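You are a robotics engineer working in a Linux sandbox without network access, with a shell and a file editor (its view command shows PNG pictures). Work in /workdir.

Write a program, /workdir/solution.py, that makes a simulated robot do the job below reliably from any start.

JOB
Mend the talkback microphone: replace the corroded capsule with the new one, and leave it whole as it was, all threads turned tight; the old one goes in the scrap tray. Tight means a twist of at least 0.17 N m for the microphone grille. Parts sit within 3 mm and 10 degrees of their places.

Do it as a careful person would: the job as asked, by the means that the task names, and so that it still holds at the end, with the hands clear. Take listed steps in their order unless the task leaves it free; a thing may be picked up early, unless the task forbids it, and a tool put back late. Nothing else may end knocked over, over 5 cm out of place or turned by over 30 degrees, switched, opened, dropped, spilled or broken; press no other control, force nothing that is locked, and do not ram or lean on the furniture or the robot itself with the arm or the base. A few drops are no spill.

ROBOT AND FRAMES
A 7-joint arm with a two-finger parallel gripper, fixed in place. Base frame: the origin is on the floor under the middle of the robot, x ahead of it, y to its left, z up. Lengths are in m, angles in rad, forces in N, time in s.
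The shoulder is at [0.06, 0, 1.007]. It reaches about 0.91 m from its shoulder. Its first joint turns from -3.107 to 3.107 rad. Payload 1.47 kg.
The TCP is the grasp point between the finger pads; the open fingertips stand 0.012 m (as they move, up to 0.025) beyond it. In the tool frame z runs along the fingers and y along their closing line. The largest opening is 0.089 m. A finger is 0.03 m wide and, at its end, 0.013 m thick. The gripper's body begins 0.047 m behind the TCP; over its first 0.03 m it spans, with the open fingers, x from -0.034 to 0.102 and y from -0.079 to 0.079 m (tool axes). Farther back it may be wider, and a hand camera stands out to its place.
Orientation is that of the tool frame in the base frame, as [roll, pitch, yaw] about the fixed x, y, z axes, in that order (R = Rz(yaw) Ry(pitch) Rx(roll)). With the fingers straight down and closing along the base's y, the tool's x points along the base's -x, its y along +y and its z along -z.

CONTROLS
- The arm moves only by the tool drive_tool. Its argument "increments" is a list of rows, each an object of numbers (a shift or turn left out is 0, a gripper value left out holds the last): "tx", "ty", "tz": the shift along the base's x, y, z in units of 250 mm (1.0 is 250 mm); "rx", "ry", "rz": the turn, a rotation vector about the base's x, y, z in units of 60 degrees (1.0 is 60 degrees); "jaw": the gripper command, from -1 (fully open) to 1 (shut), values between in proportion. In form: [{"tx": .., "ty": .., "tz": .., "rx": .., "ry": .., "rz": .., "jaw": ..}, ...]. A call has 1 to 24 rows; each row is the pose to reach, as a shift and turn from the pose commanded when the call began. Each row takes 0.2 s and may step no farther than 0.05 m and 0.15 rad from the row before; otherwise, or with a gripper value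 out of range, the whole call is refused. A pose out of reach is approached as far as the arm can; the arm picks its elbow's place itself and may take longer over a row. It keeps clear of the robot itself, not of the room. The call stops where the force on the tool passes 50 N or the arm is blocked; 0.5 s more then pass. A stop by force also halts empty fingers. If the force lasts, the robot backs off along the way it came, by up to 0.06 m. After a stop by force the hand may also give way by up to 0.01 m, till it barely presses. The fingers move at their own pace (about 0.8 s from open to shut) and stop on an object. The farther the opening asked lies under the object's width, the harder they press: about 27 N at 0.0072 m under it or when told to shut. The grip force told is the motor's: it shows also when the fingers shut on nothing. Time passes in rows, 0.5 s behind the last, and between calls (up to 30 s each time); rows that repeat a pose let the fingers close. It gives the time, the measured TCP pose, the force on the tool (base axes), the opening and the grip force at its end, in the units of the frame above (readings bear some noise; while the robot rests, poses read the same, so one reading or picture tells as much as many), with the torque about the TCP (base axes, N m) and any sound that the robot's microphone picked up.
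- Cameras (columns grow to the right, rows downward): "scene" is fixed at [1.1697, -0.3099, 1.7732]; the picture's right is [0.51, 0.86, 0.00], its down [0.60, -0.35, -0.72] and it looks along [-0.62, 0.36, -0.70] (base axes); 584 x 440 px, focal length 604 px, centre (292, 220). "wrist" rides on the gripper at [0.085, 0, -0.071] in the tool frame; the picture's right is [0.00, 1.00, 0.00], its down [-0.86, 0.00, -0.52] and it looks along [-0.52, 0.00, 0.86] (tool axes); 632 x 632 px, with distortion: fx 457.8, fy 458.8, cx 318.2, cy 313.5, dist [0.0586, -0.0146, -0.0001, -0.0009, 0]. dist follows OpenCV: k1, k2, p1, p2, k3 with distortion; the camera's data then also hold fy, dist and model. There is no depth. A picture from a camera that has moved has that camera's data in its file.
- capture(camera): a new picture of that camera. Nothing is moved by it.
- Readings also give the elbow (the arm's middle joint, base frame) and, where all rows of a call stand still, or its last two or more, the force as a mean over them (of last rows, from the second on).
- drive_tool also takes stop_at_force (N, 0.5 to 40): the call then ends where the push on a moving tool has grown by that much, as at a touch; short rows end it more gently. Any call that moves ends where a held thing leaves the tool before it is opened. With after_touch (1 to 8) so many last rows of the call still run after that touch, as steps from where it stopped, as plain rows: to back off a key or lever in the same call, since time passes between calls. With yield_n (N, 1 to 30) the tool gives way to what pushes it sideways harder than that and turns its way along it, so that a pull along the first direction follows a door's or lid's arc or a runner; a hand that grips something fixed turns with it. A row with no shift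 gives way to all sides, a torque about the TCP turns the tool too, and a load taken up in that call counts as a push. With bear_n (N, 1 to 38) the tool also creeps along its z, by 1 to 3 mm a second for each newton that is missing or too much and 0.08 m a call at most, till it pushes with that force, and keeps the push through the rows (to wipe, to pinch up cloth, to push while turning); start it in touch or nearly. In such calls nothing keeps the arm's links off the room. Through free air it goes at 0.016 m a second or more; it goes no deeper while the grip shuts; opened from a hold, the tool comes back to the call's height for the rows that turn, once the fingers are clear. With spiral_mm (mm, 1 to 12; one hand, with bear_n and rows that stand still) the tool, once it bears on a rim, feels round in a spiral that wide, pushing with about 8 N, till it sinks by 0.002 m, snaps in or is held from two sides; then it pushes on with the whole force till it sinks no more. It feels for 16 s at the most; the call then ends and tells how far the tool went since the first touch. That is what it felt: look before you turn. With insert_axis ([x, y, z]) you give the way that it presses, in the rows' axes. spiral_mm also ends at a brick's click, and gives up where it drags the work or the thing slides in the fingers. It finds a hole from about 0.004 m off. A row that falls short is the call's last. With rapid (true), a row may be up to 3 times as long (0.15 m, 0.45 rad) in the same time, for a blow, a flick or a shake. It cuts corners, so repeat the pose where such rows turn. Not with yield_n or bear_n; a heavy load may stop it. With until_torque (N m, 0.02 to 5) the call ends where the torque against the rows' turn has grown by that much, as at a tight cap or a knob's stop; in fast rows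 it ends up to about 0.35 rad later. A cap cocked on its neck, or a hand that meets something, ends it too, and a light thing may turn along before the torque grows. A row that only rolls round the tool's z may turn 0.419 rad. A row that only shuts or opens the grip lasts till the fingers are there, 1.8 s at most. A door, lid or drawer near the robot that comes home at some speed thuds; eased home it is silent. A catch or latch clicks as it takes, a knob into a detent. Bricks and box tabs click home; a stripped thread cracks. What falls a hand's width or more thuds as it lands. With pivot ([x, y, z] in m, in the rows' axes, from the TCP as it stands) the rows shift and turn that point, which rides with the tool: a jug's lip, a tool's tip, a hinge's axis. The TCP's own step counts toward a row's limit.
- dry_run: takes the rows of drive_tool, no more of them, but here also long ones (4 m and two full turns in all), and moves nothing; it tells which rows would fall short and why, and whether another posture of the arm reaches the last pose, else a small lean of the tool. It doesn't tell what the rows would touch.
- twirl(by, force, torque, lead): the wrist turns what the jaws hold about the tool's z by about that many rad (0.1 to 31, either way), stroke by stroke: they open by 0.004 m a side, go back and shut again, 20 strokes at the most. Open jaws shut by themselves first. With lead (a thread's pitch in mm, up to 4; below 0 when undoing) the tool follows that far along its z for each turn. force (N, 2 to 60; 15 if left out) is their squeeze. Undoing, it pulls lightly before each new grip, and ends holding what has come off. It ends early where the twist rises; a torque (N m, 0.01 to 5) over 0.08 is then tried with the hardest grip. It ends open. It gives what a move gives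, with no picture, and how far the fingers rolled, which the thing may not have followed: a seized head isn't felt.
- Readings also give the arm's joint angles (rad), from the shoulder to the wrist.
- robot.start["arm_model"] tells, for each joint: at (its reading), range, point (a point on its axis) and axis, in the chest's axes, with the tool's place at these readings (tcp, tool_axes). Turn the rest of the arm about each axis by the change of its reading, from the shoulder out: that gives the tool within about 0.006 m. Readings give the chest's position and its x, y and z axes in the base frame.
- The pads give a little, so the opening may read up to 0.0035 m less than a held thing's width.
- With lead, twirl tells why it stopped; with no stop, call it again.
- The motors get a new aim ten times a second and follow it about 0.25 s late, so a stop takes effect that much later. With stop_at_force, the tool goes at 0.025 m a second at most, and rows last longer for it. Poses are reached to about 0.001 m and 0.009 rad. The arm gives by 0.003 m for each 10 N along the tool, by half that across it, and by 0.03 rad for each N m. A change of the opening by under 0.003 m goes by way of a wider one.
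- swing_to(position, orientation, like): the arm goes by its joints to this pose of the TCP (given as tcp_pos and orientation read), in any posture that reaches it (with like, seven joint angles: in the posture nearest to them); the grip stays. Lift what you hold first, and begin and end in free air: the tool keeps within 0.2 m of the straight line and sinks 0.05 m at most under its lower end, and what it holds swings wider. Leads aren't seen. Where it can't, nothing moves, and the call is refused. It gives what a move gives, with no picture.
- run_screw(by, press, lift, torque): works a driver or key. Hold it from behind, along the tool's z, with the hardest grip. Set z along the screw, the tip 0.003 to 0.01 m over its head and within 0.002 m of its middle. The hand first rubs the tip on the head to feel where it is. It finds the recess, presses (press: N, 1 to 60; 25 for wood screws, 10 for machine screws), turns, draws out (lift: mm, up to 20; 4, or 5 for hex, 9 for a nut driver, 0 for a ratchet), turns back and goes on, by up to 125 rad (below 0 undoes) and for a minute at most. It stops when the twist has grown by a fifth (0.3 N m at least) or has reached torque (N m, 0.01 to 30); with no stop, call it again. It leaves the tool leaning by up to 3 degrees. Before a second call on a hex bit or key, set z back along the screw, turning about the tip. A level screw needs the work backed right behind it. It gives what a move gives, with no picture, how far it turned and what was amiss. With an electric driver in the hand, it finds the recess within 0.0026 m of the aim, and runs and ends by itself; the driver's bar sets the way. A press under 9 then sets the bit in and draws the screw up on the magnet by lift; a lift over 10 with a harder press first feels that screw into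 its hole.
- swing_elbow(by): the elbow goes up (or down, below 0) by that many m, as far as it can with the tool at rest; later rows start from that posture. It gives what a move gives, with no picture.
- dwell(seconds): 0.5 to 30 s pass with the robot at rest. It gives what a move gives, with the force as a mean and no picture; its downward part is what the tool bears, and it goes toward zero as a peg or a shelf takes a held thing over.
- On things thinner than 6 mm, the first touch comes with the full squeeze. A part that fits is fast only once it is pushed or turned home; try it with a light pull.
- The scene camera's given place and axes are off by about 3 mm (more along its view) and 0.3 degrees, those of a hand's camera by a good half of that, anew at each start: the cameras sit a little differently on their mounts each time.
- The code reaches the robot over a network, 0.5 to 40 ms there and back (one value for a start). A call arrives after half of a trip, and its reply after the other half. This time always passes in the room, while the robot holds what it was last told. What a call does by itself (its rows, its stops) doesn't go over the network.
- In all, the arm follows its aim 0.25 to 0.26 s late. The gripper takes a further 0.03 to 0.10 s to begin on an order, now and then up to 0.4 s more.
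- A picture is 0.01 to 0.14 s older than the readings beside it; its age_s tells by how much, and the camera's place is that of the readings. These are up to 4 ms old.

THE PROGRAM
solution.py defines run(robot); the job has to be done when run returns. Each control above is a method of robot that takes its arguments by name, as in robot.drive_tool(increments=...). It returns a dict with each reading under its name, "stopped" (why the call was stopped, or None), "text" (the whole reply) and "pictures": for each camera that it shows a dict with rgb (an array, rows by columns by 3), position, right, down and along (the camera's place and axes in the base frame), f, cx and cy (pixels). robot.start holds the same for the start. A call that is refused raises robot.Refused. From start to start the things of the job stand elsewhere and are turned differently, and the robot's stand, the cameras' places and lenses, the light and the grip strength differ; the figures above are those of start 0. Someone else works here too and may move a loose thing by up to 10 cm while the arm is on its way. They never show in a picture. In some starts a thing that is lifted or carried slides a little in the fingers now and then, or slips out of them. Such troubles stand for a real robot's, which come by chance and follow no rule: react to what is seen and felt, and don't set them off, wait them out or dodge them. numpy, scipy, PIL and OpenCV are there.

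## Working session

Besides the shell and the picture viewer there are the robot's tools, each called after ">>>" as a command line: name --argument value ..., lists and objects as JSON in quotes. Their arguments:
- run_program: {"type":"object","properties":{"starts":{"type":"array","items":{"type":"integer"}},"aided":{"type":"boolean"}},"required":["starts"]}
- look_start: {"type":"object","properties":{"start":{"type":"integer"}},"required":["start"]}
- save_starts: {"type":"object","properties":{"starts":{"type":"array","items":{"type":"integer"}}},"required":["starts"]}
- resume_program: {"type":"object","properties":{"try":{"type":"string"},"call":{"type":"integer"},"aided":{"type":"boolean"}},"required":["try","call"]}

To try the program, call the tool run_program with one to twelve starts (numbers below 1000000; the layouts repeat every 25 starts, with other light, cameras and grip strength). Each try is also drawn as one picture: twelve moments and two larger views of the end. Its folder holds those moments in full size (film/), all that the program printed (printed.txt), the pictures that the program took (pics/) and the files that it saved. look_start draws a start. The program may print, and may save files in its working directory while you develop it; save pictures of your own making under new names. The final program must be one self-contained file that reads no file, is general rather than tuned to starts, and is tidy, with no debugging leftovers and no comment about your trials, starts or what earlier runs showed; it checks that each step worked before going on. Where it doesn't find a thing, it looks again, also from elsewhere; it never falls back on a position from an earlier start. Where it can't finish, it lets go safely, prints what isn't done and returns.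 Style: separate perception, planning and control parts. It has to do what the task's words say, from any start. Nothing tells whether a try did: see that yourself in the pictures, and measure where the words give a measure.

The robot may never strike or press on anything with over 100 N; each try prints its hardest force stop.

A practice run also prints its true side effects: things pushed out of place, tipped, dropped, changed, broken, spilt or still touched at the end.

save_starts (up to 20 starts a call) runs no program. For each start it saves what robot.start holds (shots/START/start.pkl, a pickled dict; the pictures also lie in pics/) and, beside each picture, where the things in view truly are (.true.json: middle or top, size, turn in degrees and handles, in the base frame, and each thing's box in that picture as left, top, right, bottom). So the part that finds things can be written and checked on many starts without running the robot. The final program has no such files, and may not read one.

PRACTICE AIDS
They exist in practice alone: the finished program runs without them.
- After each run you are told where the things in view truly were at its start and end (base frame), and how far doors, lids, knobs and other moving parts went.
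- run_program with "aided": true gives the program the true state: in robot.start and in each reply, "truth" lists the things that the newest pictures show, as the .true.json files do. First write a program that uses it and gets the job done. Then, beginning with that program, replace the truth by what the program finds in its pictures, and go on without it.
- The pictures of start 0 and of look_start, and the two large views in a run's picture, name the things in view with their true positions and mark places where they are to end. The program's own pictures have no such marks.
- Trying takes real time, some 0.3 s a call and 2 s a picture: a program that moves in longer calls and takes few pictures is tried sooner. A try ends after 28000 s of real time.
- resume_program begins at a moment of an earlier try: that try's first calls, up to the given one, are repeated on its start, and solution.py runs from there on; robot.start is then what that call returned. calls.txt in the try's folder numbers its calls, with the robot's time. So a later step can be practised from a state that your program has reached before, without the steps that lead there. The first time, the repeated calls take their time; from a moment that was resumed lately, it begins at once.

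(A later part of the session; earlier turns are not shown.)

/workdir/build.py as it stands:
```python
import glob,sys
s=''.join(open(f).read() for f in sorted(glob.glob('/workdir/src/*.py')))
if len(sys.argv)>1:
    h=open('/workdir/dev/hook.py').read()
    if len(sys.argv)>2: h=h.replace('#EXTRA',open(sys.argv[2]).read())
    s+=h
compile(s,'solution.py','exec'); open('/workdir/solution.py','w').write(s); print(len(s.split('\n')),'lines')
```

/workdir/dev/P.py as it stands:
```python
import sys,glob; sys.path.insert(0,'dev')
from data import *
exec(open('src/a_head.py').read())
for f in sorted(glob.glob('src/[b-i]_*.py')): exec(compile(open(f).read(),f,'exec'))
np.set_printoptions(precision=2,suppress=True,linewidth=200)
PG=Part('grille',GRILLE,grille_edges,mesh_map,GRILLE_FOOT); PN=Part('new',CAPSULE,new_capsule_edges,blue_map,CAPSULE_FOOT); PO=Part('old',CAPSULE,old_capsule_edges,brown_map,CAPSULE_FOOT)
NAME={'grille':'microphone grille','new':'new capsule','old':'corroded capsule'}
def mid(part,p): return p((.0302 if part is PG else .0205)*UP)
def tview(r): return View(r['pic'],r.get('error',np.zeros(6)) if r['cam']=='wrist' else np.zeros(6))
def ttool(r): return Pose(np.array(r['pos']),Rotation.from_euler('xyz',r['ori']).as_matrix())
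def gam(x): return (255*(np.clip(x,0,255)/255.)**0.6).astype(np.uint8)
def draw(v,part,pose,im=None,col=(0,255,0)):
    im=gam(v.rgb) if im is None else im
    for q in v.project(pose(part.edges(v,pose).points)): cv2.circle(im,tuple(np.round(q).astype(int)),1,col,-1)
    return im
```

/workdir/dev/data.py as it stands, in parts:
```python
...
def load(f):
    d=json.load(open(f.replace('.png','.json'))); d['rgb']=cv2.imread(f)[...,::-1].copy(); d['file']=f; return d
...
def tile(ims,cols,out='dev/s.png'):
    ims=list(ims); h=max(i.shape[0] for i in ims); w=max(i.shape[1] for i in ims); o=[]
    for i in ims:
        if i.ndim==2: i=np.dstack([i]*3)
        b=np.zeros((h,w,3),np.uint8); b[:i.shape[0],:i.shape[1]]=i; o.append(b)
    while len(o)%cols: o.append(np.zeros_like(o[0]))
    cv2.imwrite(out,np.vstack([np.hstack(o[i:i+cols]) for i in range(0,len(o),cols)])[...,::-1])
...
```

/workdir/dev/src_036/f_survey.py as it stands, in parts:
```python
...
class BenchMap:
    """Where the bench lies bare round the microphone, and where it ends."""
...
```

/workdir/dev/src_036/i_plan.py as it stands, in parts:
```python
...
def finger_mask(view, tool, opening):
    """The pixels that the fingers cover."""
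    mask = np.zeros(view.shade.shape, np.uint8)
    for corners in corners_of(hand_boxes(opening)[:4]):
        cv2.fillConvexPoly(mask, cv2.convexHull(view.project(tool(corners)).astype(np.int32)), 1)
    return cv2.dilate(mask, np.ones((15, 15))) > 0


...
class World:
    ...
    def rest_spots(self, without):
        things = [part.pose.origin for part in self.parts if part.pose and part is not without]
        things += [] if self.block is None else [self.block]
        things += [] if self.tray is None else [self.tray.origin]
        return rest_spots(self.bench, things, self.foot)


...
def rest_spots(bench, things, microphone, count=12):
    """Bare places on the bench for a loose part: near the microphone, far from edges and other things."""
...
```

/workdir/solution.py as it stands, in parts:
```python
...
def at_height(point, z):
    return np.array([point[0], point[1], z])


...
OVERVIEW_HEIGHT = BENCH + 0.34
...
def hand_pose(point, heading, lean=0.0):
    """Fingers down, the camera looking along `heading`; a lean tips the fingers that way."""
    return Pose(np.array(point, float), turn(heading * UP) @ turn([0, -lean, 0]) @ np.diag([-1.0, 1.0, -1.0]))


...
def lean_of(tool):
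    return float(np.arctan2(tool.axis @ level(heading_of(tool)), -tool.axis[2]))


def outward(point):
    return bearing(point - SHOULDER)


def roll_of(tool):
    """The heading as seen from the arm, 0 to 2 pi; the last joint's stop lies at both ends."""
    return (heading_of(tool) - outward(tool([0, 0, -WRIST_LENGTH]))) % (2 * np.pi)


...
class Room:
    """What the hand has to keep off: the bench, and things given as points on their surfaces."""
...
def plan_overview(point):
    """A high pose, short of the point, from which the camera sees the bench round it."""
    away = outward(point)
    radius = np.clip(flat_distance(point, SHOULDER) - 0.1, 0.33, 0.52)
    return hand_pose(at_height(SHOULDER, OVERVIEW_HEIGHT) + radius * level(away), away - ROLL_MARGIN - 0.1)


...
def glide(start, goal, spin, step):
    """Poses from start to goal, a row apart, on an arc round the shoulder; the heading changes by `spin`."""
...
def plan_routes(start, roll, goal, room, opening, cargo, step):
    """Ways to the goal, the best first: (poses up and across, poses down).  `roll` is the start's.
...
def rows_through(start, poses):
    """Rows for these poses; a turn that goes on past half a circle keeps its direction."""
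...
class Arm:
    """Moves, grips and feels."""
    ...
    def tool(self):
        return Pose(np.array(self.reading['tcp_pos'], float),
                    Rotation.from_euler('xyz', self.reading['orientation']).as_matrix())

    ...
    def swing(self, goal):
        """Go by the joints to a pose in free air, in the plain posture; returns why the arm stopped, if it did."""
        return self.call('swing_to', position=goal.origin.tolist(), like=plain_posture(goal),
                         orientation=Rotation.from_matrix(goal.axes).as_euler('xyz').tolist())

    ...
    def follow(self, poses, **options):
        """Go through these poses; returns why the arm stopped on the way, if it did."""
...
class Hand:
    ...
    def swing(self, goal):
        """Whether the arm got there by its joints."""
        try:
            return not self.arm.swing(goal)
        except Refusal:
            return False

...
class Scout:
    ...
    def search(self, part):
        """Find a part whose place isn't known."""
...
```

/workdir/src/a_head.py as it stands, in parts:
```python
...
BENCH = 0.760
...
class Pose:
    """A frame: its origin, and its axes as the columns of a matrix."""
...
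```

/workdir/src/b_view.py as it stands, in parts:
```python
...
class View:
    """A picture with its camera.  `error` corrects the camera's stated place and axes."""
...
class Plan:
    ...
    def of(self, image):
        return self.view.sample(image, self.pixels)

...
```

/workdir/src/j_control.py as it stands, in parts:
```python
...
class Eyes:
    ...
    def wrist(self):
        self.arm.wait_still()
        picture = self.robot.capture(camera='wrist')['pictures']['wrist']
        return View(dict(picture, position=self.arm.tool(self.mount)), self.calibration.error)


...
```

```bash
cd /workdir; cat > dev/tb.py <<'E'
exec(open('dev/P.py').read())
fs=sorted(glob.glob('runs/039_start9041/pics/*wrist.png'))[1:]
def tool_of(v):
    cam=np.array([[0,1,0],[-.857,0,-.515],[-.515,0,.857]]); A=(cam.T@v.stated_axes).T
    return Pose(v.stated_origin-A@np.array([.085,0,-.071]),Rotation.from_matrix(A).as_matrix())
ims=[]; foot=np.array([.644,.171,BENCH])
for f in fs[:2]:
    v=View(load(f)); t=tool_of(v); print(f,t.origin)
    b=BenchMap(v,foot,finger_mask(v,t,.089))
    im=gam(b.plan.of(v.rgb)); ov=im.copy(); ov[b.bare]=(0.6*ov[b.bare]+[0,100,0]).astype(np.uint8)
    for c,s in rest_spots(b,[np.array([.637,.311,0]),np.array([.653,.015,0])],foot):
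        cv2.circle(ov,tuple(((s-b.plan.corner)[:2]/.003).astype(int)),2,(255,0,0),-1)
    ims+=[cv2.resize(im,None,fx=1.3,fy=1.3),cv2.resize(ov,None,fx=1.3,fy=1.3)]
tile(ims,4)
E
python3 dev/tb.py
```

```text
runs/039_start9041/pics/006_wrist.png [ 0.58 -0.01  1.1 ]
runs/039_start9041/pics/010_wrist.png [ 0.55 -0.01  1.1 ]
```

View /workdir/dev/s.png

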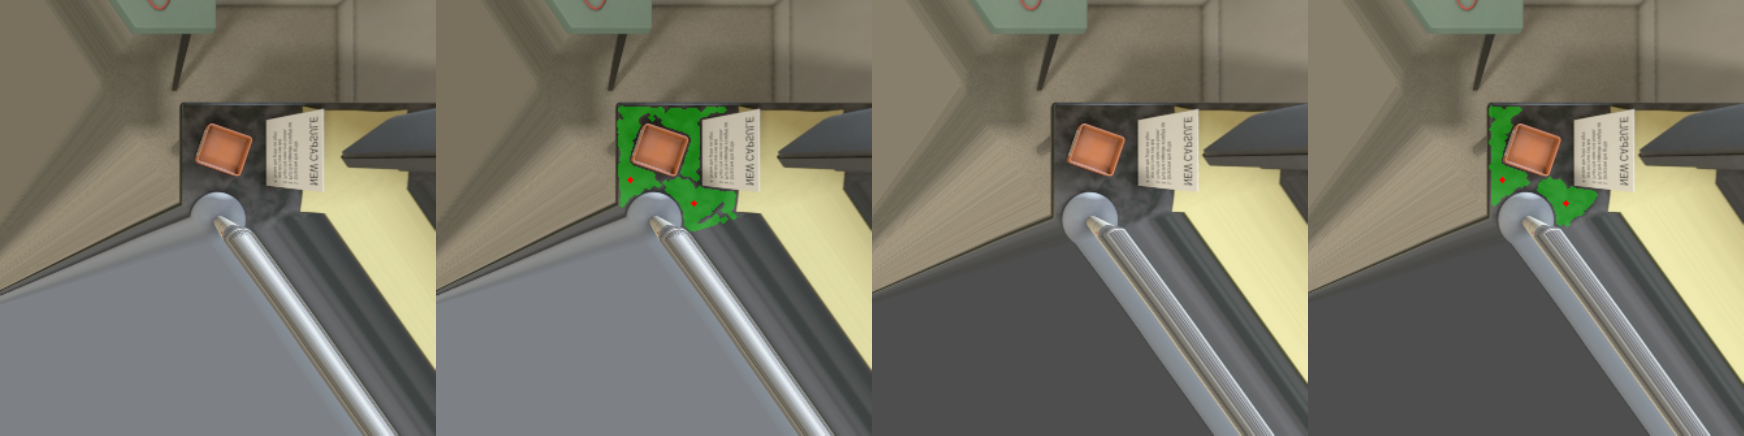

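```bash
cd /workdir; sed -i 's/for f in fs\[:2\]:/for f in fs[2:3]:/; s/fx=1.3,fy=1.3/fx=1.9,fy=1.9/g; s/tile(ims,4)/tile(ims+[gam(v.rgb)],3)/' dev/tb.py; python3 dev/tb.py
```

```text
runs/039_start9041/pics/014_wrist.png [0.55 0.14 1.1 ]
```

View /workdir/dev/s.png

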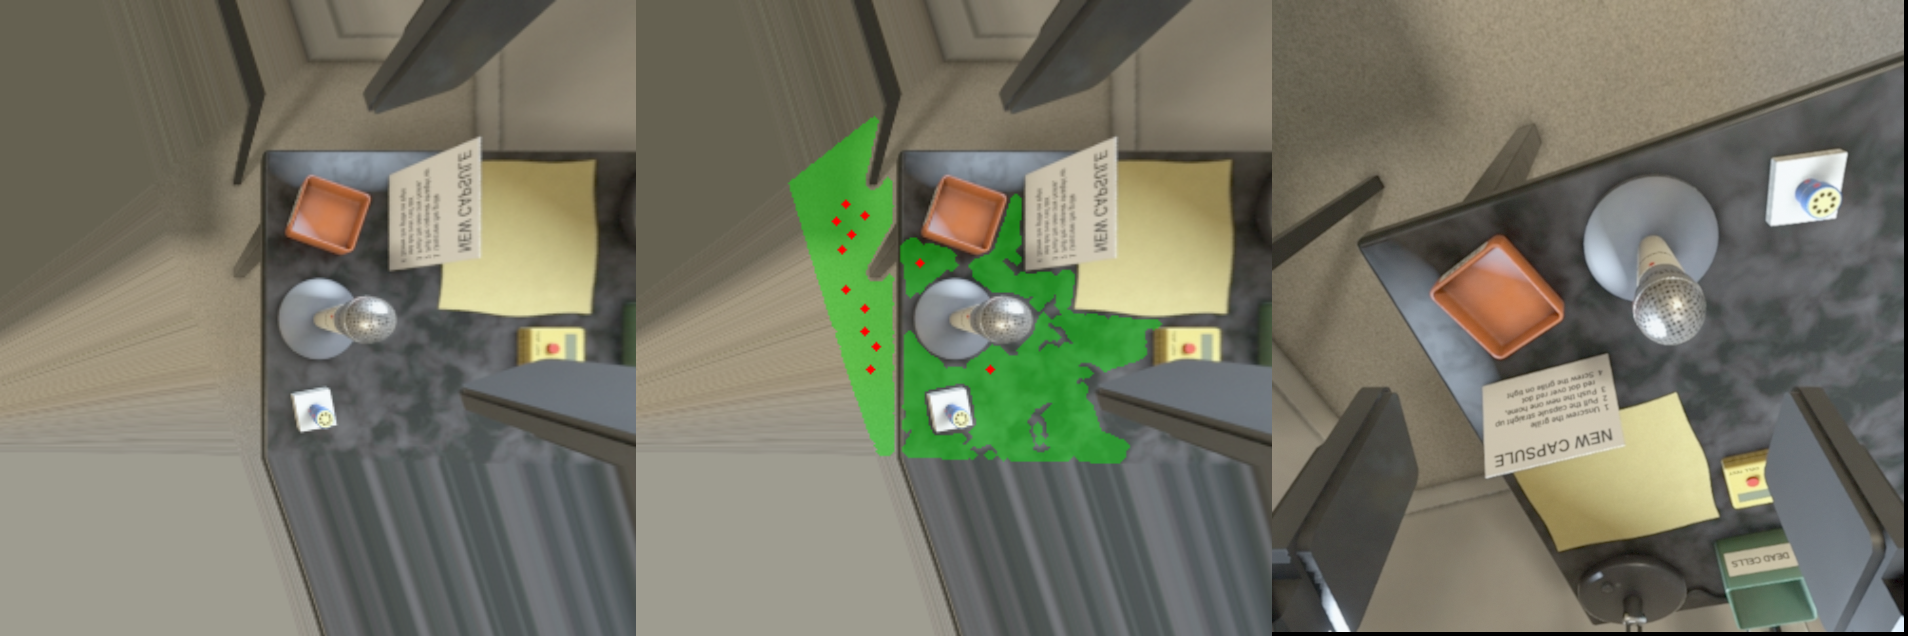

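View /workdir/runs/039_start2318/film.png

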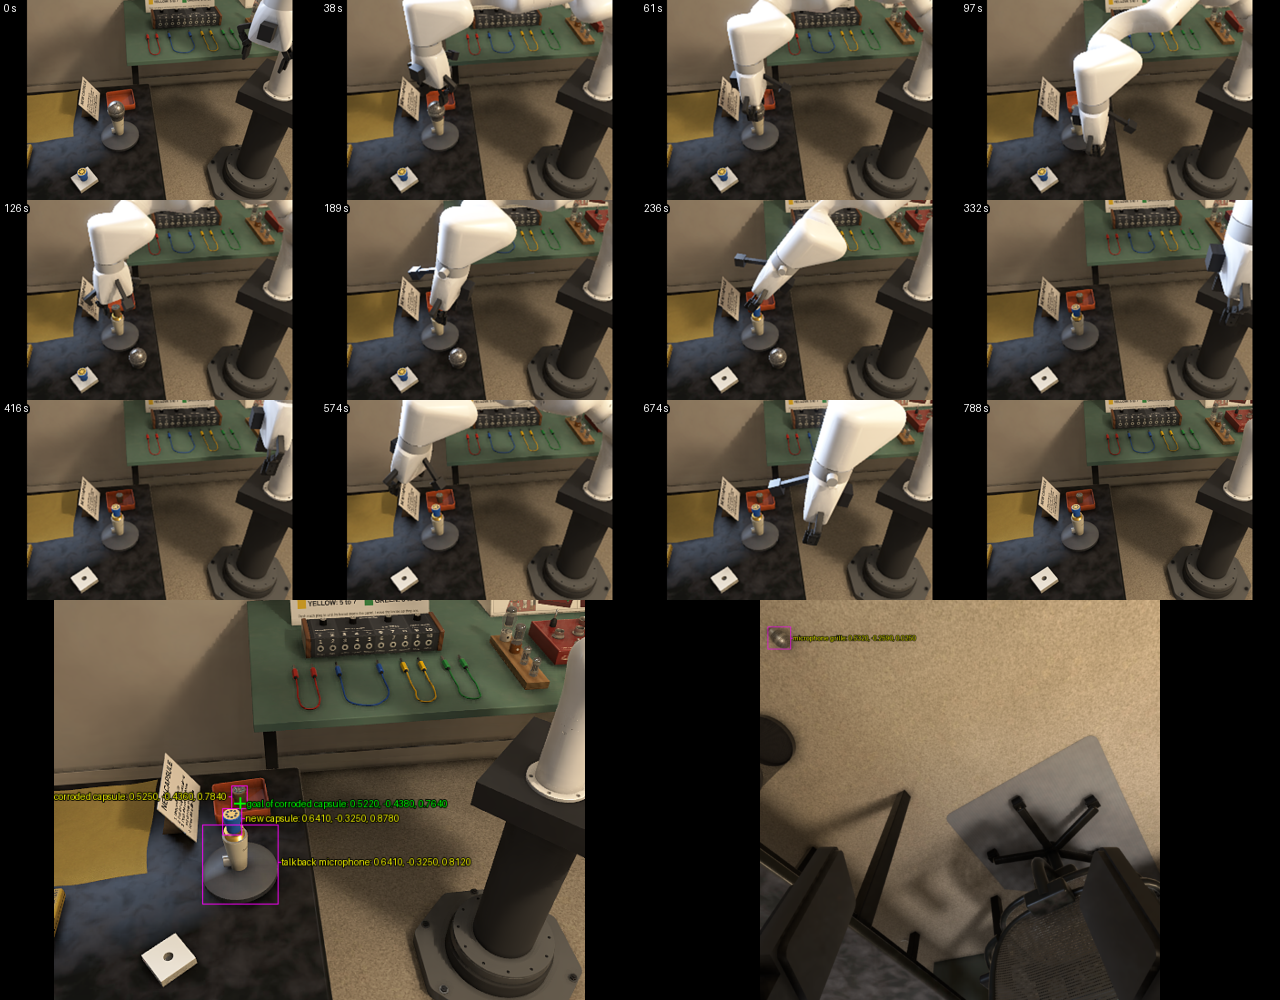

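View /workdir/runs/039_start3771/film.png

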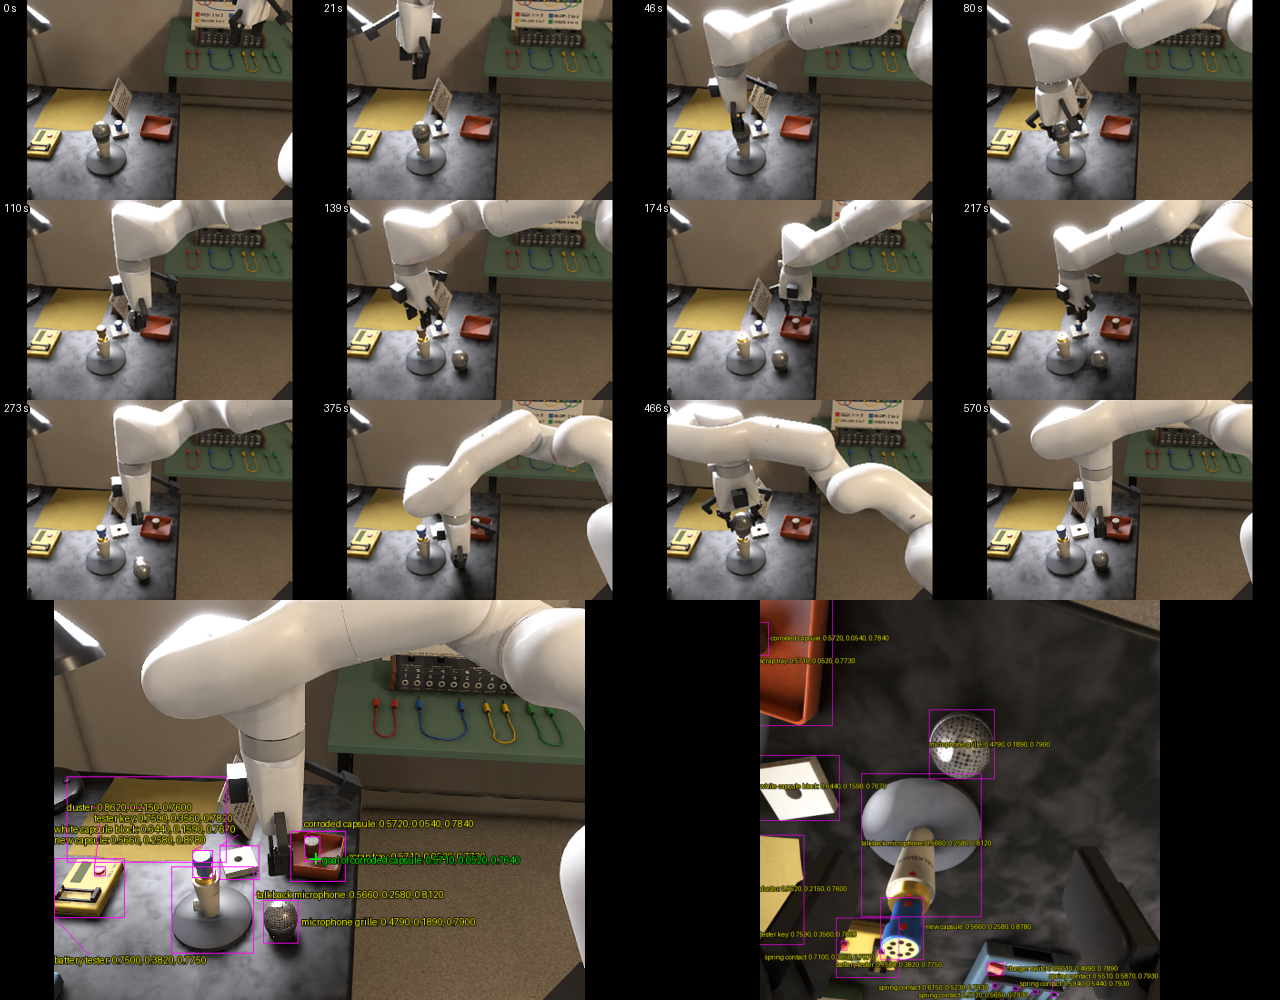

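```bash
cd /workdir; python3 build.py dev
```

```text
2199 lines
```

>>> run_program --starts '[3771]' --aided true

```text
start 3771: the program ran to its end; ended at 392 s after 252 calls; force stops 0; side effects: none; picture: runs/040_start3771/film.png
truly, at the start (base frame, m): talkback microphone middle [0.566, 0.258, 0.812], turned -38.0 degrees; new capsule middle [0.644, 0.159, 0.786], turned 0.0 degrees; microphone grille middle [0.566, 0.258, 0.884], turned -38.0 degrees; talk scrap top [0.571, 0.052, 0.764], turned -50.0 degrees; scrap tray middle [0.571, 0.052, 0.773], turned -50.0 degrees
truly, at the end (base frame, m): talkback microphone middle [0.566, 0.258, 0.812], turned -38.0 degrees; microphone grille middle [0.566, 0.258, 0.884], turned -45.0 degrees; corroded capsule middle [0.573, 0.055, 0.784], turned -38.0 degrees; talk scrap top [0.571, 0.052, 0.764], turned -50.0 degrees; white capsule block middle [0.643, 0.159, 0.767], turned -20.0 degrees; tester key middle [0.759, 0.356, 0.782], slid to -0.0 (shut 0.0, open 0.002); scrap tray middle [0.571, 0.052, 0.773], turned -50.0 degrees; battery tester middle [0.75, 0.382, 0.775], turned 45.0 degrees; duster middle [0.862, 0.215, 0.76]; battery charger middle [0.601, 0.573, 0.778], turned 45.0 degrees
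truly, parts that move: spring contact slides from 0 (shut) to 3 (open) mm: -0 at the start, -0 to -0 on the way, -0 at the end; tester key slides from 0 (shut) to 2 (open) mm: -0 at the start, -0 to -0 on the way, -0 at the end; charger switch turns from -12 (shut) to 12 (open) degrees: -12 at the start, -12 to -12 on the way, -12 at the end; desk lamp switch slides from 0 (shut) to 2 (open) mm: -0 at the start, -0 to -0 on the way, -0 at the end
Done; the grille is tight at 0.28 N m.
surve take_ scrap plug_ put_o screw T 0.28 turned 18.6 sim 392 cpu 21 pics 23
```

```bash
cd /workdir; awk '$2>265{printf "%s:%s%s ", $1, substr($4,1,3), ($4=="capture"||$4=="swing_to")?"@"$2:""}' runs/039_start3771/calls.txt | fold -w 220; echo; python3 - <<'E'
import glob,json,numpy as np
for f in sorted(glob.glob('/workdir/runs/039_start3771/pics/*wrist.json'))[-16:]:
    d=json.load(open(f)); print(f[-14:-11],np.round(d['position'],2),np.round(d['along'],2),end=' | ')
E
```

```text
178:dri 179:dri 180:dwe 181:dwe 182:dri 183:dry 184:dri 185:dri 186:dri 187:dri 188:dry 189:dri 190:dri 191:dri 192:dri 193:dwe 194:dwe 195:cap@290.1 196:dry 197:dri 198:dri 199:dri 200:dri 201:dwe 202:cap@305.2 203:dry 
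204:dri 205:dri 206:dwe 207:dwe 208:cap@310.7 209:dri 210:dry 211:dri 212:dri 213:dri 214:dwe 215:cap@330.0 216:dri 217:dri 218:dri 219:dri 220:dwe 221:dwe 222:dri 223:dry 224:dri 225:dri 226:dri 227:dri 228:dri 229:dri 
230:dwe 231:dwe 232:cap@360.5 233:dri 234:dry 235:dri 236:dri 237:dwe 238:dwe 239:cap@367.8 240:dri 241:dri 242:dri 243:dwe 244:dwe 245:dri 246:dry 247:dry 248:dry 249:dry 250:dri 251:dry 252:dri 253:dri 254:dri 255:dri 
256:dri 257:dri 258:dwe 259:cap@396.4 260:dri 261:dry 262:dri 263:dri 264:dwe 265:dwe 266:cap@402.8 267:dri 268:dri 269:dri 270:dri 271:dwe 272:dwe 273:dri 274:dry 275:dry 276:dry 277:dry 278:dri 279:dry 280:dri 281:dri 
282:dri 283:dri 284:dri 285:dwe 286:dwe 287:cap@432.6 288:dri 289:dry 290:dri 291:dri 292:dwe 293:dwe 294:cap@439.2 295:dri 296:dri 297:dri 298:dri 299:dri 300:dwe 301:dwe 302:dri 303:dry 304:dry 305:dry 306:dry 307:dri 
308:dri 309:dri 310:dri 311:dwe 312:dwe 313:cap@467.4 314:dry 315:dry 316:dry 317:dry 318:dry 319:dry 320:dri 321:dry 322:dri 323:dri 324:dri 325:dri 326:dri 327:dri 328:dwe 329:dwe 330:cap@490.1 331:dri 332:dry 333:dri 
334:dri 335:dwe 336:dwe 337:cap@496.7 338:dri 339:dri 340:dri 341:dri 342:dwe 343:dwe 344:dri 345:dry 346:dry 347:dry 348:dry 349:dry 350:dri 351:dry 352:dri 353:dri 354:dri 355:dri 356:dri 357:dri 358:dwe 359:dwe 360:ca
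p@527.5 361:dri 362:dry 363:dri 364:dri 365:dwe 366:cap@533.2 367:dri 368:dri 369:dri 370:dri 371:dwe 372:dwe 373:dri 374:dry 375:dry 376:dry 377:dry 378:dry 379:dri 380:dry 381:dri 382:dri 383:dri 384:dri 385:dri 386:dw
e 387:dwe 388:cap@563.1 389:dri 390:dri 391:dri 
229 [0.31 0.16 1.17] [ 0.51 -0.09 -0.86] | 237 [0.37 0.22 0.95] [ 0.51 -0.09 -0.86] | 243 [0.42 0.28 0.95] [ 0.17 -0.49 -0.86] | 251 [0.42 0.22 0.94] [ 0.49 -0.21 -0.85] | 270 [0.41 0.1  0.87] [ 0.57  0.68 -0.45] | 277 [0.44 0.12 0.92] [ 0.26  0.45 -0.85] | 299 [0.44 0.11 0.92] [ 0.27  0.46 -0.85] | 306 [0.44 0.11 0.92] [ 0.26  0.44 -0.86] | 328 [0.44 0.11 0.92] [ 0.27  0.46 -0.85] | 335 [0.44 0.11 0.92] [ 0.26  0.45 -0.86] | 356 [0.61 0.24 1.03] [-0.5   0.16 -0.85] | 374 [0.45 0.11 0.92] [ 0.17  0.49 -0.85] | 382 [0.44 0.11 0.92] [ 0.25  0.45 -0.86] | 406 [0.44 0.11 0.92] [ 0.27  0.46 -0.85] | 412 [0.44 0.11 0.92] [ 0.26  0.45 -0.86] | 435 [0.44 0.11 0.92] [ 0.26  0.46 -0.85] | 
```

```bash
cd /workdir; cat > dev/diag.py <<'E'

def run(robot):
    np.set_printoptions(precision=2, suppress=True, linewidth=200)
    arm = Arm(robot); t = arm.tool
    print('tcp', t.origin, 'roll_of %.2f arm.roll %.2f lean %.2f' % (roll_of(t), arm.roll, lean_of(t)), 'joints', np.array(arm.reading['joint angles']), 'elbow', arm.reading['elbow'])
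    print([(j['range']) for j in robot.start.get('arm_model', {}).get('joints', [])] if isinstance(robot.start.get('arm_model'), dict) else '')
    p = np.array([0.566, 0.258, 0.95])
    for roll in (0.6, 1.5, 2.5, 3.5, 4.5, 5.6):
        goal = hand_pose(p, outward(p) + roll)
        way = next(plan_routes(t, arm.roll, goal, Room([], []), arm.opening, None, 0.02)); poses = way[0] + way[1]
        rows = rows_through(t, poses)[::-(len(poses) // 24 + 1)][::-1]
        print(roll, robot.dry_run(increments=rows)['text'][:330].replace('\n', ' '))
E
python3 build.py; cat dev/diag.py >> solution.py
```

```text
2136 lines
```

>>> resume_program --try "039_start3771" --call 245

```text
start 3771: the program ran to its end; ended at 379 s after 6 calls; force stops 0; side effects: none; picture: runs/041_start3771/film.png
truly, at the start (base frame, m): talkback microphone middle [0.566, 0.258, 0.812], turned -38.0 degrees; new capsule middle [0.644, 0.159, 0.786], turned 0.0 degrees; microphone grille middle [0.566, 0.258, 0.884], turned -38.0 degrees; talk scrap top [0.571, 0.052, 0.764], turned -50.0 degrees; scrap tray middle [0.571, 0.052, 0.773], turned -50.0 degrees
truly, at the end (base frame, m): talkback microphone middle [0.566, 0.258, 0.812], turned -38.0 degrees; new capsule middle [0.566, 0.258, 0.878], turned -38.0 degrees; corroded capsule middle [0.572, 0.054, 0.784], turned -14.0 degrees; talk scrap top [0.571, 0.052, 0.764], turned -50.0 degrees; white capsule block middle [0.643, 0.159, 0.767], turned -20.0 degrees; scrap tray middle [0.571, 0.052, 0.773], turned -50.0 degrees; tester key middle [0.759, 0.356, 0.782], slid to -0.0 (shut 0.0, open 0.002); battery tester middle [0.75, 0.382, 0.775], turned 45.0 degrees; duster middle [0.862, 0.215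, 0.76]; battery charger middle [0.601, 0.573, 0.778], turned 45.0 degrees
truly, parts that move: tester key slides from 0 (shut) to 2 (open) mm: -0 at the start, -0 to -0 on the way, -0 at the end; desk lamp switch slides from 0 (shut) to 2 (open) mm: -0 at the start, -0 to -0 on the way, -0 at the end
tcp [0.48 0.19 0.84] roll_of 0.62 arm.roll 0.62 lean -0.00 joints [-0.13  0.79  0.9   1.6   2.46 -1.1  -0.1 ] elbow [0.2935, 0.0123, 1.1908]
[]
0.6 would fall short: row 11, 12, 13 (row 11: joint 6 at its end (1 is at the shoulder); short by 0.005 m and 0.0 rad; another posture of the arm reaches the last pose)
1.5 would fall short: row 13, 14, 15 (row 13: joint 6 at its end (1 is at the shoulder); short by 0.008 m and 0.052 rad; another posture of the arm reaches the last pose)
2.5 would fall short: row 20, 21, 22, 23 (row 20: joint 6 at its end (1 is at the shoulder); short by 0.009 m and 0.122 rad; another posture of the arm reaches the last pose)
3.5 would fall short: row 14, 15, 16 (row 14: joint 6 at its end (1 is at the shoulder); short by 0.008 m and 0.175 rad; another posture of the arm reaches the last pose)
4.5 would fall short: row 16, 17, 18, 19, 20 (row 16: joint 6, 7 at its end (1 is at the shoulder); short by 0.007 m and 0.227 rad; another posture of the arm reaches the last pose)
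5.6 would fall short: row 12, 13, 14, 15, 16, 17 (row 12: joint 6, 7 at its end (1 is at the shoulder); short by 0.008 m and 0.367 rad; another posture of the arm reaches the last pose)
```

```bash
cd /workdir; python3 - <<'E'
import glob,re,numpy as np,collections
C=collections.defaultdict(list)
for f in sorted(glob.glob('runs/0[234]*/trace.txt')):
    st=None
    for l in open(f):
        if l.startswith('=='): st=l.split()[1]
        m=re.search(r'w [0-9.]+ \[([-0-9. ]+)\]',l)
        if m:
            j=np.array(m[1].split(),float); C[st].append((j[2],j[4],j[5],f[5:16]))
for k,v in C.items():
    a=np.array([x[:3] for x in v]); fl=collections.Counter(x[3] for x in v if abs(x[1])>1.57)
    print(k,len(a),'j3',np.abs(a[:,0]).max(),'j5',np.percentile(np.abs(a[:,1]),[99,100]),'j6',a[:,2].min(),a[:,2].max(),dict(fl))
E
cat > dev/diag.py <<'E'

def run(robot):
    np.set_printoptions(precision=2, suppress=True, linewidth=200)
    arm = Arm(robot); t = arm.tool
    def show(s): print(s, arm.tool.origin, np.array(arm.reading['joint angles']), arm.opening)
    high = plan_overview(t.origin)
    poses = glide(t, Pose(at_height(t.origin, OVERVIEW_HEIGHT), t.axes), 0, 0.02)
    print(robot.dry_run(increments=rows_through(t, poses))['text'][:200])
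    show(arm.follow(poses))
    try: show(arm.swing(high)); print(arm.reading['text'][:300])
    except Trouble as e: print(e)
E
python3 build.py; cat dev/diag.py >> solution.py
```

```text
survey 310 j3 0.8 j5 [0.5 0.6] j6 1.0 1.7 {}
take_off 998 j3 1.0 j5 [0.5 0.5] j6 0.6 1.6 {}
scrap 600 j3 0.7 j5 [0.4 0.5] j6 0.6 1.7 {}
plug_in 850 j3 1.3 j5 [0.8 1.1] j6 0.4 1.6 {}
put_on 571 j3 1.9 j5 [0.8 1.1] j6 0.6 1.8 {}
screw_tight 725 j3 1.2 j5 [0.6 0.8] j6 0.9 1.6 {}
search 911 j3 2.3 j5 [0.8 1. ] j6 0.3 1.9 {}
stand_up 164 j3 1.8 j5 [2.537 2.7  ] j6 -1.5 1.8 {'035_start32': 5}
2136 lines
```

>>> resume_program --try "039_start3771" --call 245

```text
start 3771: the program ran to its end; ended at 388 s after 3 calls; force stops 0; side effects: none; picture: runs/042_start3771/film.png
truly, at the start (base frame, m): talkback microphone middle [0.566, 0.258, 0.812], turned -38.0 degrees; new capsule middle [0.644, 0.159, 0.786], turned 0.0 degrees; microphone grille middle [0.566, 0.258, 0.884], turned -38.0 degrees; talk scrap top [0.571, 0.052, 0.764], turned -50.0 degrees; scrap tray middle [0.571, 0.052, 0.773], turned -50.0 degrees
truly, at the end (base frame, m): talkback microphone middle [0.566, 0.258, 0.812], turned -38.0 degrees; new capsule middle [0.566, 0.258, 0.878], turned -38.0 degrees; microphone grille middle [0.292, 0.271, 0.79], turned 144.0 degrees; corroded capsule middle [0.572, 0.054, 0.784], turned -14.0 degrees; talk scrap top [0.571, 0.052, 0.764], turned -50.0 degrees; scrap tray middle [0.571, 0.052, 0.773], turned -50.0 degrees; white capsule block middle [0.643, 0.159, 0.767], turned -20.0 degrees
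truly, parts that move: tester key slides from 0 (shut) to 2 (open) mm: -0 at the start, -0 to -0 on the way, -0 at the end
would fall short: row 13 (row 13: joint 5, 6 at its end (1 is at the shoulder); short by 0.017 m and 0.0 rad; another posture of the arm reaches the last pose)
None [0.48 0.19 1.08] [ 0.3   0.58  0.28  0.92  2.98 -1.66 -0.53] 0.0001
None [0.39 0.15 1.1 ] [ 0.65 -0.39 -0.18  2.04 -0.07  1.49 -2.47] 0.0001
time: 387.6
tcp_pos: [0.391, 0.1511, 1.1001]
orientation: [3.141, 0.0, 2.965]
force: [0.4, -0.3, -0.6]
wrist_torque: [0.0, 0.0, 0.0]
gripper_width: 0.0001
grip_force: 20.2
joint angles: [0.654, -0.387, -0.178, 2.035, -0.066, 1.489, -2.471]
elbow: [0.0142, -0.0482, 1.2971]
chest position: [0.0, 0.0,
```

```bash
cd /workdir; ls; ls src dev; wc -l src/*.py; cat src/a_head.py; cat src/f_survey.py
```

```text
build.py
dev
pics
runs
shots
solution.py
src
start0
dev:
P.py
aided_v1.py
base.py
cal.pkl
cam.py
col.py
data.py
diag.py
e1.py
e2.py
e3.py
e4.py
ed.py
extra.py
hook.py
lint.py
mkdrop.py
s.png
scene0.png
scene1.png
scene2.png
sheet.py
solution_036.py
src_036
survey.py
t1.py
t13.py
t2.py
t3.py
t30.py
t38.py
t4.py
t5.py
t6.py
t_ba.py
t_card.py
t_coarse.py
t_dim.py
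t_find.py
t_grille.py
t_grille2.py
t_held.py
t_marks.py
t_mount.py
t_mounted.py
t_survey.py
tb.py
tball.py
tcrop.py
tfacet.py
theld.py
them.py
tid.py
tins.py
tm.py
tm2.py
tr.sh
tsearch.pkl
tsearch.py
tstand.py
tt.py
ttray.py
ttray2.py
tyaw.py
tyaw2.py
v1.py
v2.py
v3.py
v4.py
wrists.png
x.py

src:
a_head.py
b_view.py
c_edges.py
d_marks.py
e_solids.py
f_survey.py
g_calib.py
i_plan.py
j_control.py
k_job.py
  170 src/a_head.py
  109 src/b_view.py
  108 src/c_edges.py
  133 src/d_marks.py
  221 src/e_solids.py
   98 src/f_survey.py
   35 src/g_calib.py
  383 src/i_plan.py
  540 src/j_control.py
  338 src/k_job.py
 2135 total
"""Replace the capsule of the talkback microphone.

The file has four parts: perception (pictures to poses), planning (poses to
hand placements and routes), control (moves, grips and their checks) and the
job, which strings them together.  Lengths are in metres, angles in radians.
"""
import itertools
from collections import Counter
from dataclasses import dataclass
from functools import cached_property, partial

import cv2
import numpy as np
from scipy import ndimage
from scipy.optimize import least_squares
from scipy.spatial.transform import Rotation

UP = np.array([0.0, 0.0, 1.0])

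# The bench and the parts.  Heights on a part count from its own foot.
BENCH = 0.760
BASE_RADIUS = 0.062
BASE_TOP = BENCH + 0.011
SOCKET_TOP = BENCH + 0.105
NECK_RADIUS = 0.015
SOCKET_HOLES = np.array([[0.0045, 0, 0], [-0.002, 0.0045, 0], [-0.002, -0.0045, 0]])
SOCKET_HOLE_RADIUS = 0.0021
SOCKET_DOT = np.array([0.01255, 0, 0])
DOT_RADIUS = 0.0017
CAPSULE_LENGTH = 0.041
CAPSULE_DOTS = [(0.0134, 0.0107), (0.0337, 0.0136)]
GRILLE_FOOT = BENCH + 0.094
GRILLE_TOP = GRILLE_FOOT + 0.0605
THREAD_START = GRILLE_FOOT + 0.003
THREAD_ANGLE = 18.75
PIN_LENGTH = 0.008
PIN_RING = 0.005
CAPSULE_FOOT = SOCKET_TOP - PIN_LENGTH
FACE_RADIUS = 0.0121
FACE_RING = 0.00724
FACE_HOLE_RADIUS = 0.002
BLOCK_FOOT = BENCH + 0.006
BLOCK_TOP = BENCH + 0.014
TRAY_SIZE = (0.090, 0.100)
TRAY_RIM = BENCH + 0.026
TRAY_FLOOR = BENCH + 0.004
CARD_CORNERS = np.array([[0, -0.075, 0.003], [0, 0.075, 0.003], [0.054, 0.075, 0.087], [0.054, -0.075, 0.087]])

# The robot.
SHOULDER = np.array([0.06, 0.0, 1.007])
ARM_LENGTH = 0.649
WRIST_LENGTH = 0.247
WRIST_OFFSET = 0.076
FULL_OPENING = 0.089
SLIDE = 0.022  # how far a held part may slide in the fingers


def unit(v):
    v = np.asarray(v, float)
    return v / np.linalg.norm(v, axis=-1, keepdims=True)


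def wrap(angle):
    return (angle + np.pi) % (2 * np.pi) - np.pi


def level(angle):
    """Horizontal unit vector(s) at this bearing."""
    angle = np.asarray(angle, float)
    return np.stack([np.cos(angle), np.sin(angle), np.zeros_like(angle)], -1)


def bearing(v):
    return np.arctan2(v[1], v[0])


def at_height(point, z):
    return np.array([point[0], point[1], z])


def flat_distance(a, b):
    return float(np.hypot(a[0] - b[0], a[1] - b[1]))


def angle_between(a, b):
    return float(np.arccos(np.clip(unit(a) @ unit(b), -1, 1)))


def turn(vector):
    return Rotation.from_rotvec(vector).as_matrix()


@dataclass
class Pose:
    """A frame: its origin, and its axes as the columns of a matrix."""
    origin: np.ndarray
    axes: np.ndarray

    @staticmethod
    def along(origin, axis=UP, mark=0.0):
        """A frame whose z is `axis`; standing upright, its x has the bearing `mark`."""
        swing = np.cross(UP, axis)
        swing = unit(swing) if np.linalg.norm(swing) > 1e-9 else level(0.0)
        return Pose(np.array(origin, float), turn(swing * angle_between(UP, axis)) @ turn(mark * UP))

    @property
    def axis(self):
        return self.axes[:, 2]

    @property
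    def tilt(self):
        return angle_between(self.axis, UP)

    def __call__(self, local):
        return self.origin + np.asarray(local) @ self.axes.T

    def __mul__(self, other):
        return Pose(self(other.origin), self.axes @ other.axes)

    def inverse(self):
        return Pose(-self.origin @ self.axes, self.axes.T)

    def shifted(self, shift):
        return Pose(self.origin + shift, self.axes)

    def turned(self, vector, pivot):
        matrix = turn(vector)
        return Pose(pivot + matrix @ (self.origin - pivot), matrix @ self.axes)


@dataclass
class Solid:
    """A turned part, as convex pieces that are lists of (height, radius)."""
    pieces: list
    waist: float
    width: float
    lying_tilt: float

    def rings(self, piece, count):
        spokes = level(np.arange(count) * 2 * np.pi / count)
        return np.concatenate([z * UP + radius * spokes for z, radius in piece])

    def skin(self, count=24):
        return np.concatenate([self.rings(piece, count) for piece in self.pieces + [[(0.0, PIN_RING)]]])

    def resting(self, pose, spot):
        """The part, turned as in `pose`, with its waist over the spot and its lowest point on it."""
        waist = pose(self.waist * UP)
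        return pose.shifted(spot - at_height(waist, pose(self.skin())[:, 2].min()))

    def lying(self, spot, heading):
        """The part on its side on the spot, its top toward `heading`."""
        axis = np.cos(self.lying_tilt) * UP + np.sin(self.lying_tilt) * level(heading)
        return self.resting(Pose.along(spot, axis), spot)

    @property
    def opening(self):
        """How far the fingers open to go round it."""
        return self.width + 0.022


GRILLE = Solid([[(0.0003, 0.0191), (0.011, 0.0195)],
                [(0.011, 0.0197), (0.0155, 0.0225), (0.021, 0.0245), (0.0285, 0.0256), (0.0352, 0.0256)]
                + [(0.0354 + 0.0251 * np.sin(a), 0.0251 * np.cos(a)) for a in np.radians([15, 30, 45, 60, 75, 89])]],
               waist=0.032, width=0.0512, lying_tilt=np.radians(90))
GRILLE_RIM = (0.0352, 0.025)
CAPSULE = Solid([[(0.008, 0.0105), (0.0245, 0.0105)],
                 [(0.0245, 0.0135), (0.0395, 0.0135), (0.041, 0.0125)]],
                waist=0.032, width=0.027, lying_tilt=np.radians(80))


def find_trays(view, near, half):
    """Orange patches of the tray's size, the best first, each with its misfit in size."""
    warm, yellow = view.hues
    plan = Plan(view, at_height(near, TRAY_RIM), half, 0.002)
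    amber = (yellow > 0.15) & (yellow < warm + 0.1)
    found = []
    for threshold in (0.25, 0.35, 0.5, 0.65):
        orange = (plan.of((amber & (warm > threshold)).astype(np.float32)) > 0.5) & plan.seen
        orange = cv2.morphologyEx(orange.astype(np.uint8), cv2.MORPH_OPEN, np.ones((2, 2)))
        for contour in cv2.findContours(orange, cv2.RETR_EXTERNAL, cv2.CHAIN_APPROX_SIMPLE)[0]:
            middle, sides, angle = cv2.minAreaRect(contour)
            size = np.sort(sides) * plan.cell
            if size[0] < 0.07 or size[1] > 0.14 or cv2.contourArea(contour) < 0.6 * sides[0] * sides[1]:
                continue
            mark = np.radians(angle + (0 if sides[0] < sides[1] else 90))
            found.append((Pose.along(at_height(plan.point(*middle), BENCH), UP, mark),
                          float(np.abs(size - TRAY_SIZE).sum())))
    return sorted(found, key=lambda item: item[1])


def find_bases(view, near, half):
    """Places where a bright disc of the base's size shows, the best first, with scores."""
    plan = Plan(view, at_height(near, BASE_TOP), half, 0.0025)
    down, right = np.gradient(blur(plan.of(view.shade), 1.0))
    slope = -(right + 1j * down)
    strength = plan.seen * np.abs(slope) / (np.abs(slope) + 0.02)
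    span = np.arange(-int(BASE_RADIUS / plan.cell) - 4, int(BASE_RADIUS / plan.cell) + 5)
    spokes = span[None] + 1j * span[:, None]
    ring = np.exp(-0.5 * ((np.abs(spokes) - BASE_RADIUS / plan.cell) / 0.8) ** 2)
    score = 0
    for order, part in itertools.product((1, 2, 3, 4), (np.cos, np.sin)):
        score = score + cv2.filter2D((strength * part(order * np.angle(slope))).astype(np.float32), -1,
                                     ring * part(order * np.angle(spokes)) / ring.sum() / 4,
                                     borderType=cv2.BORDER_CONSTANT)
    return [(at_height(plan.point(column, row), BENCH), value) for column, row, value in peaks(score, 21, 4)]


def card_edges(view, pose):
    corners = view.project(pose(CARD_CORNERS))
    along = np.linspace(0.05, 0.95, 30)[:, None]
    sides = []
    for k in range(4):
        normal = unit(corners[k] - corners[k - 1])[::-1] * [1, -1]
        normal *= np.sign(normal @ (corners[k] - corners.mean(0)))
        sides.append(Edges(CARD_CORNERS[k - 1] + along * (CARD_CORNERS[k] - CARD_CORNERS[k - 1]),
                           np.tile(normal, (len(along), 1)), np.zeros(len(along), int)))
    return Edges.join(sides)


def find_card(view, near):
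    """The instruction card: the middle of its lower edge, x the way it leans; None unless it shows whole."""
    warm, yellow = view.hues
    light = cv2.morphologyEx(view.shade, cv2.MORPH_CLOSE, np.ones((5, 5)))
    bench = np.median(Plan(view, at_height(near, BENCH), 0.12, 0.005).of(view.shade))
    pale = ramp(light - bench, 0.3, 0.7) * ramp(yellow, 0.6, 0.45) * ramp(warm, 0.5, 0.35)
    middle = CARD_CORNERS.mean(0)
    rim = np.concatenate([np.linspace(CARD_CORNERS[k - 1], CARD_CORNERS[k], 4, endpoint=False) for k in range(4)])
    probes = middle + np.concatenate([(rim - middle) * scale for scale in (0.4, 0.85, 1.25)])
    weights = np.repeat([0.5, 0.5, -0.8], len(rim)) / len(rim)
    places = Plan(view, at_height(near, BENCH), 0.3, 0.01).points.reshape(-1, 3)
    options = []
    for mark in bearing(near - view.origin) + np.radians(np.arange(-70, 71, 10)):
        pixels = view.project(places[:, None] + probes @ turn(mark * UP).T)
        score = (view.sample(pale, pixels) * view.holds(pixels)) @ weights
        options.append((score.max(), Pose.along(places[score.argmax()], UP, mark)))
    fits = [fit_edges(pose, [view], card_edges, [0.01, 0.01, 0, 0, 0, 0.1], (14, 10, 6, 3), width=4, swell=2)
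            for score, pose in sorted(options, key=lambda option: -option[0])[:3] if score > 0.4]
    pose, support = max(fits, key=lambda fit: fit[1], default=(None, 0))
    return pose if support > 0.4 and view.holds(view.project(pose(CARD_CORNERS)), -10).all() else None


class BenchMap:
    """Where the bench lies bare round the microphone, and where it ends."""

    def __init__(self, view, centre, hidden):
        self.plan = plan = Plan(view, at_height(centre, BENCH), 0.5, 0.003)
        warm, yellow = (plan.of(blur(hue, 1.5)) for hue in view.hues)
        shade = plan.of(blur(view.shade, 1.2))
        seen = plan.seen & (plan.of(hidden.astype(np.float32)) == 0)
        reach = np.linalg.norm(plan.points - at_height(centre, BENCH), axis=2)
        around = seen & (reach > BASE_RADIUS + 0.01) & (reach < BASE_RADIUS + 0.05)
        plain = (seen & (np.hypot(*np.gradient(blur(shade, 0.8))) < 0.085)
                 & (shade < np.median(shade[around]) + 0.75)
                 & (warm < np.median(warm[around]) + 0.2) & (yellow < np.median(yellow[around]) + 0.25))
        patches = ndimage.label(ndimage.binary_opening(plain, iterations=2))[0]
        shares = np.bincount(patches[around]) / around.sum()
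        self.bare = np.isin(patches, np.nonzero(shares[1:] > 0.04)[0] + 1)
        specks = ndimage.binary_fill_holes(self.bare) & ~self.bare
        self.bare |= specks & ~ndimage.binary_propagation(ndimage.binary_erosion(specks, iterations=2), mask=specks)
        top = np.zeros(plain.shape, np.uint8)
        cells = np.argwhere(self.bare | (reach < BASE_RADIUS))[:, ::-1].astype(np.int32)
        self.border = cv2.convexHull(cells)[:, 0]
        cv2.fillConvexPoly(top, self.border, 1)
        self.top = top > 0
        self.room = ndimage.distance_transform_edt(self.bare) * plan.cell
        self.inland = ndimage.distance_transform_edt(self.top) * plan.cell
```

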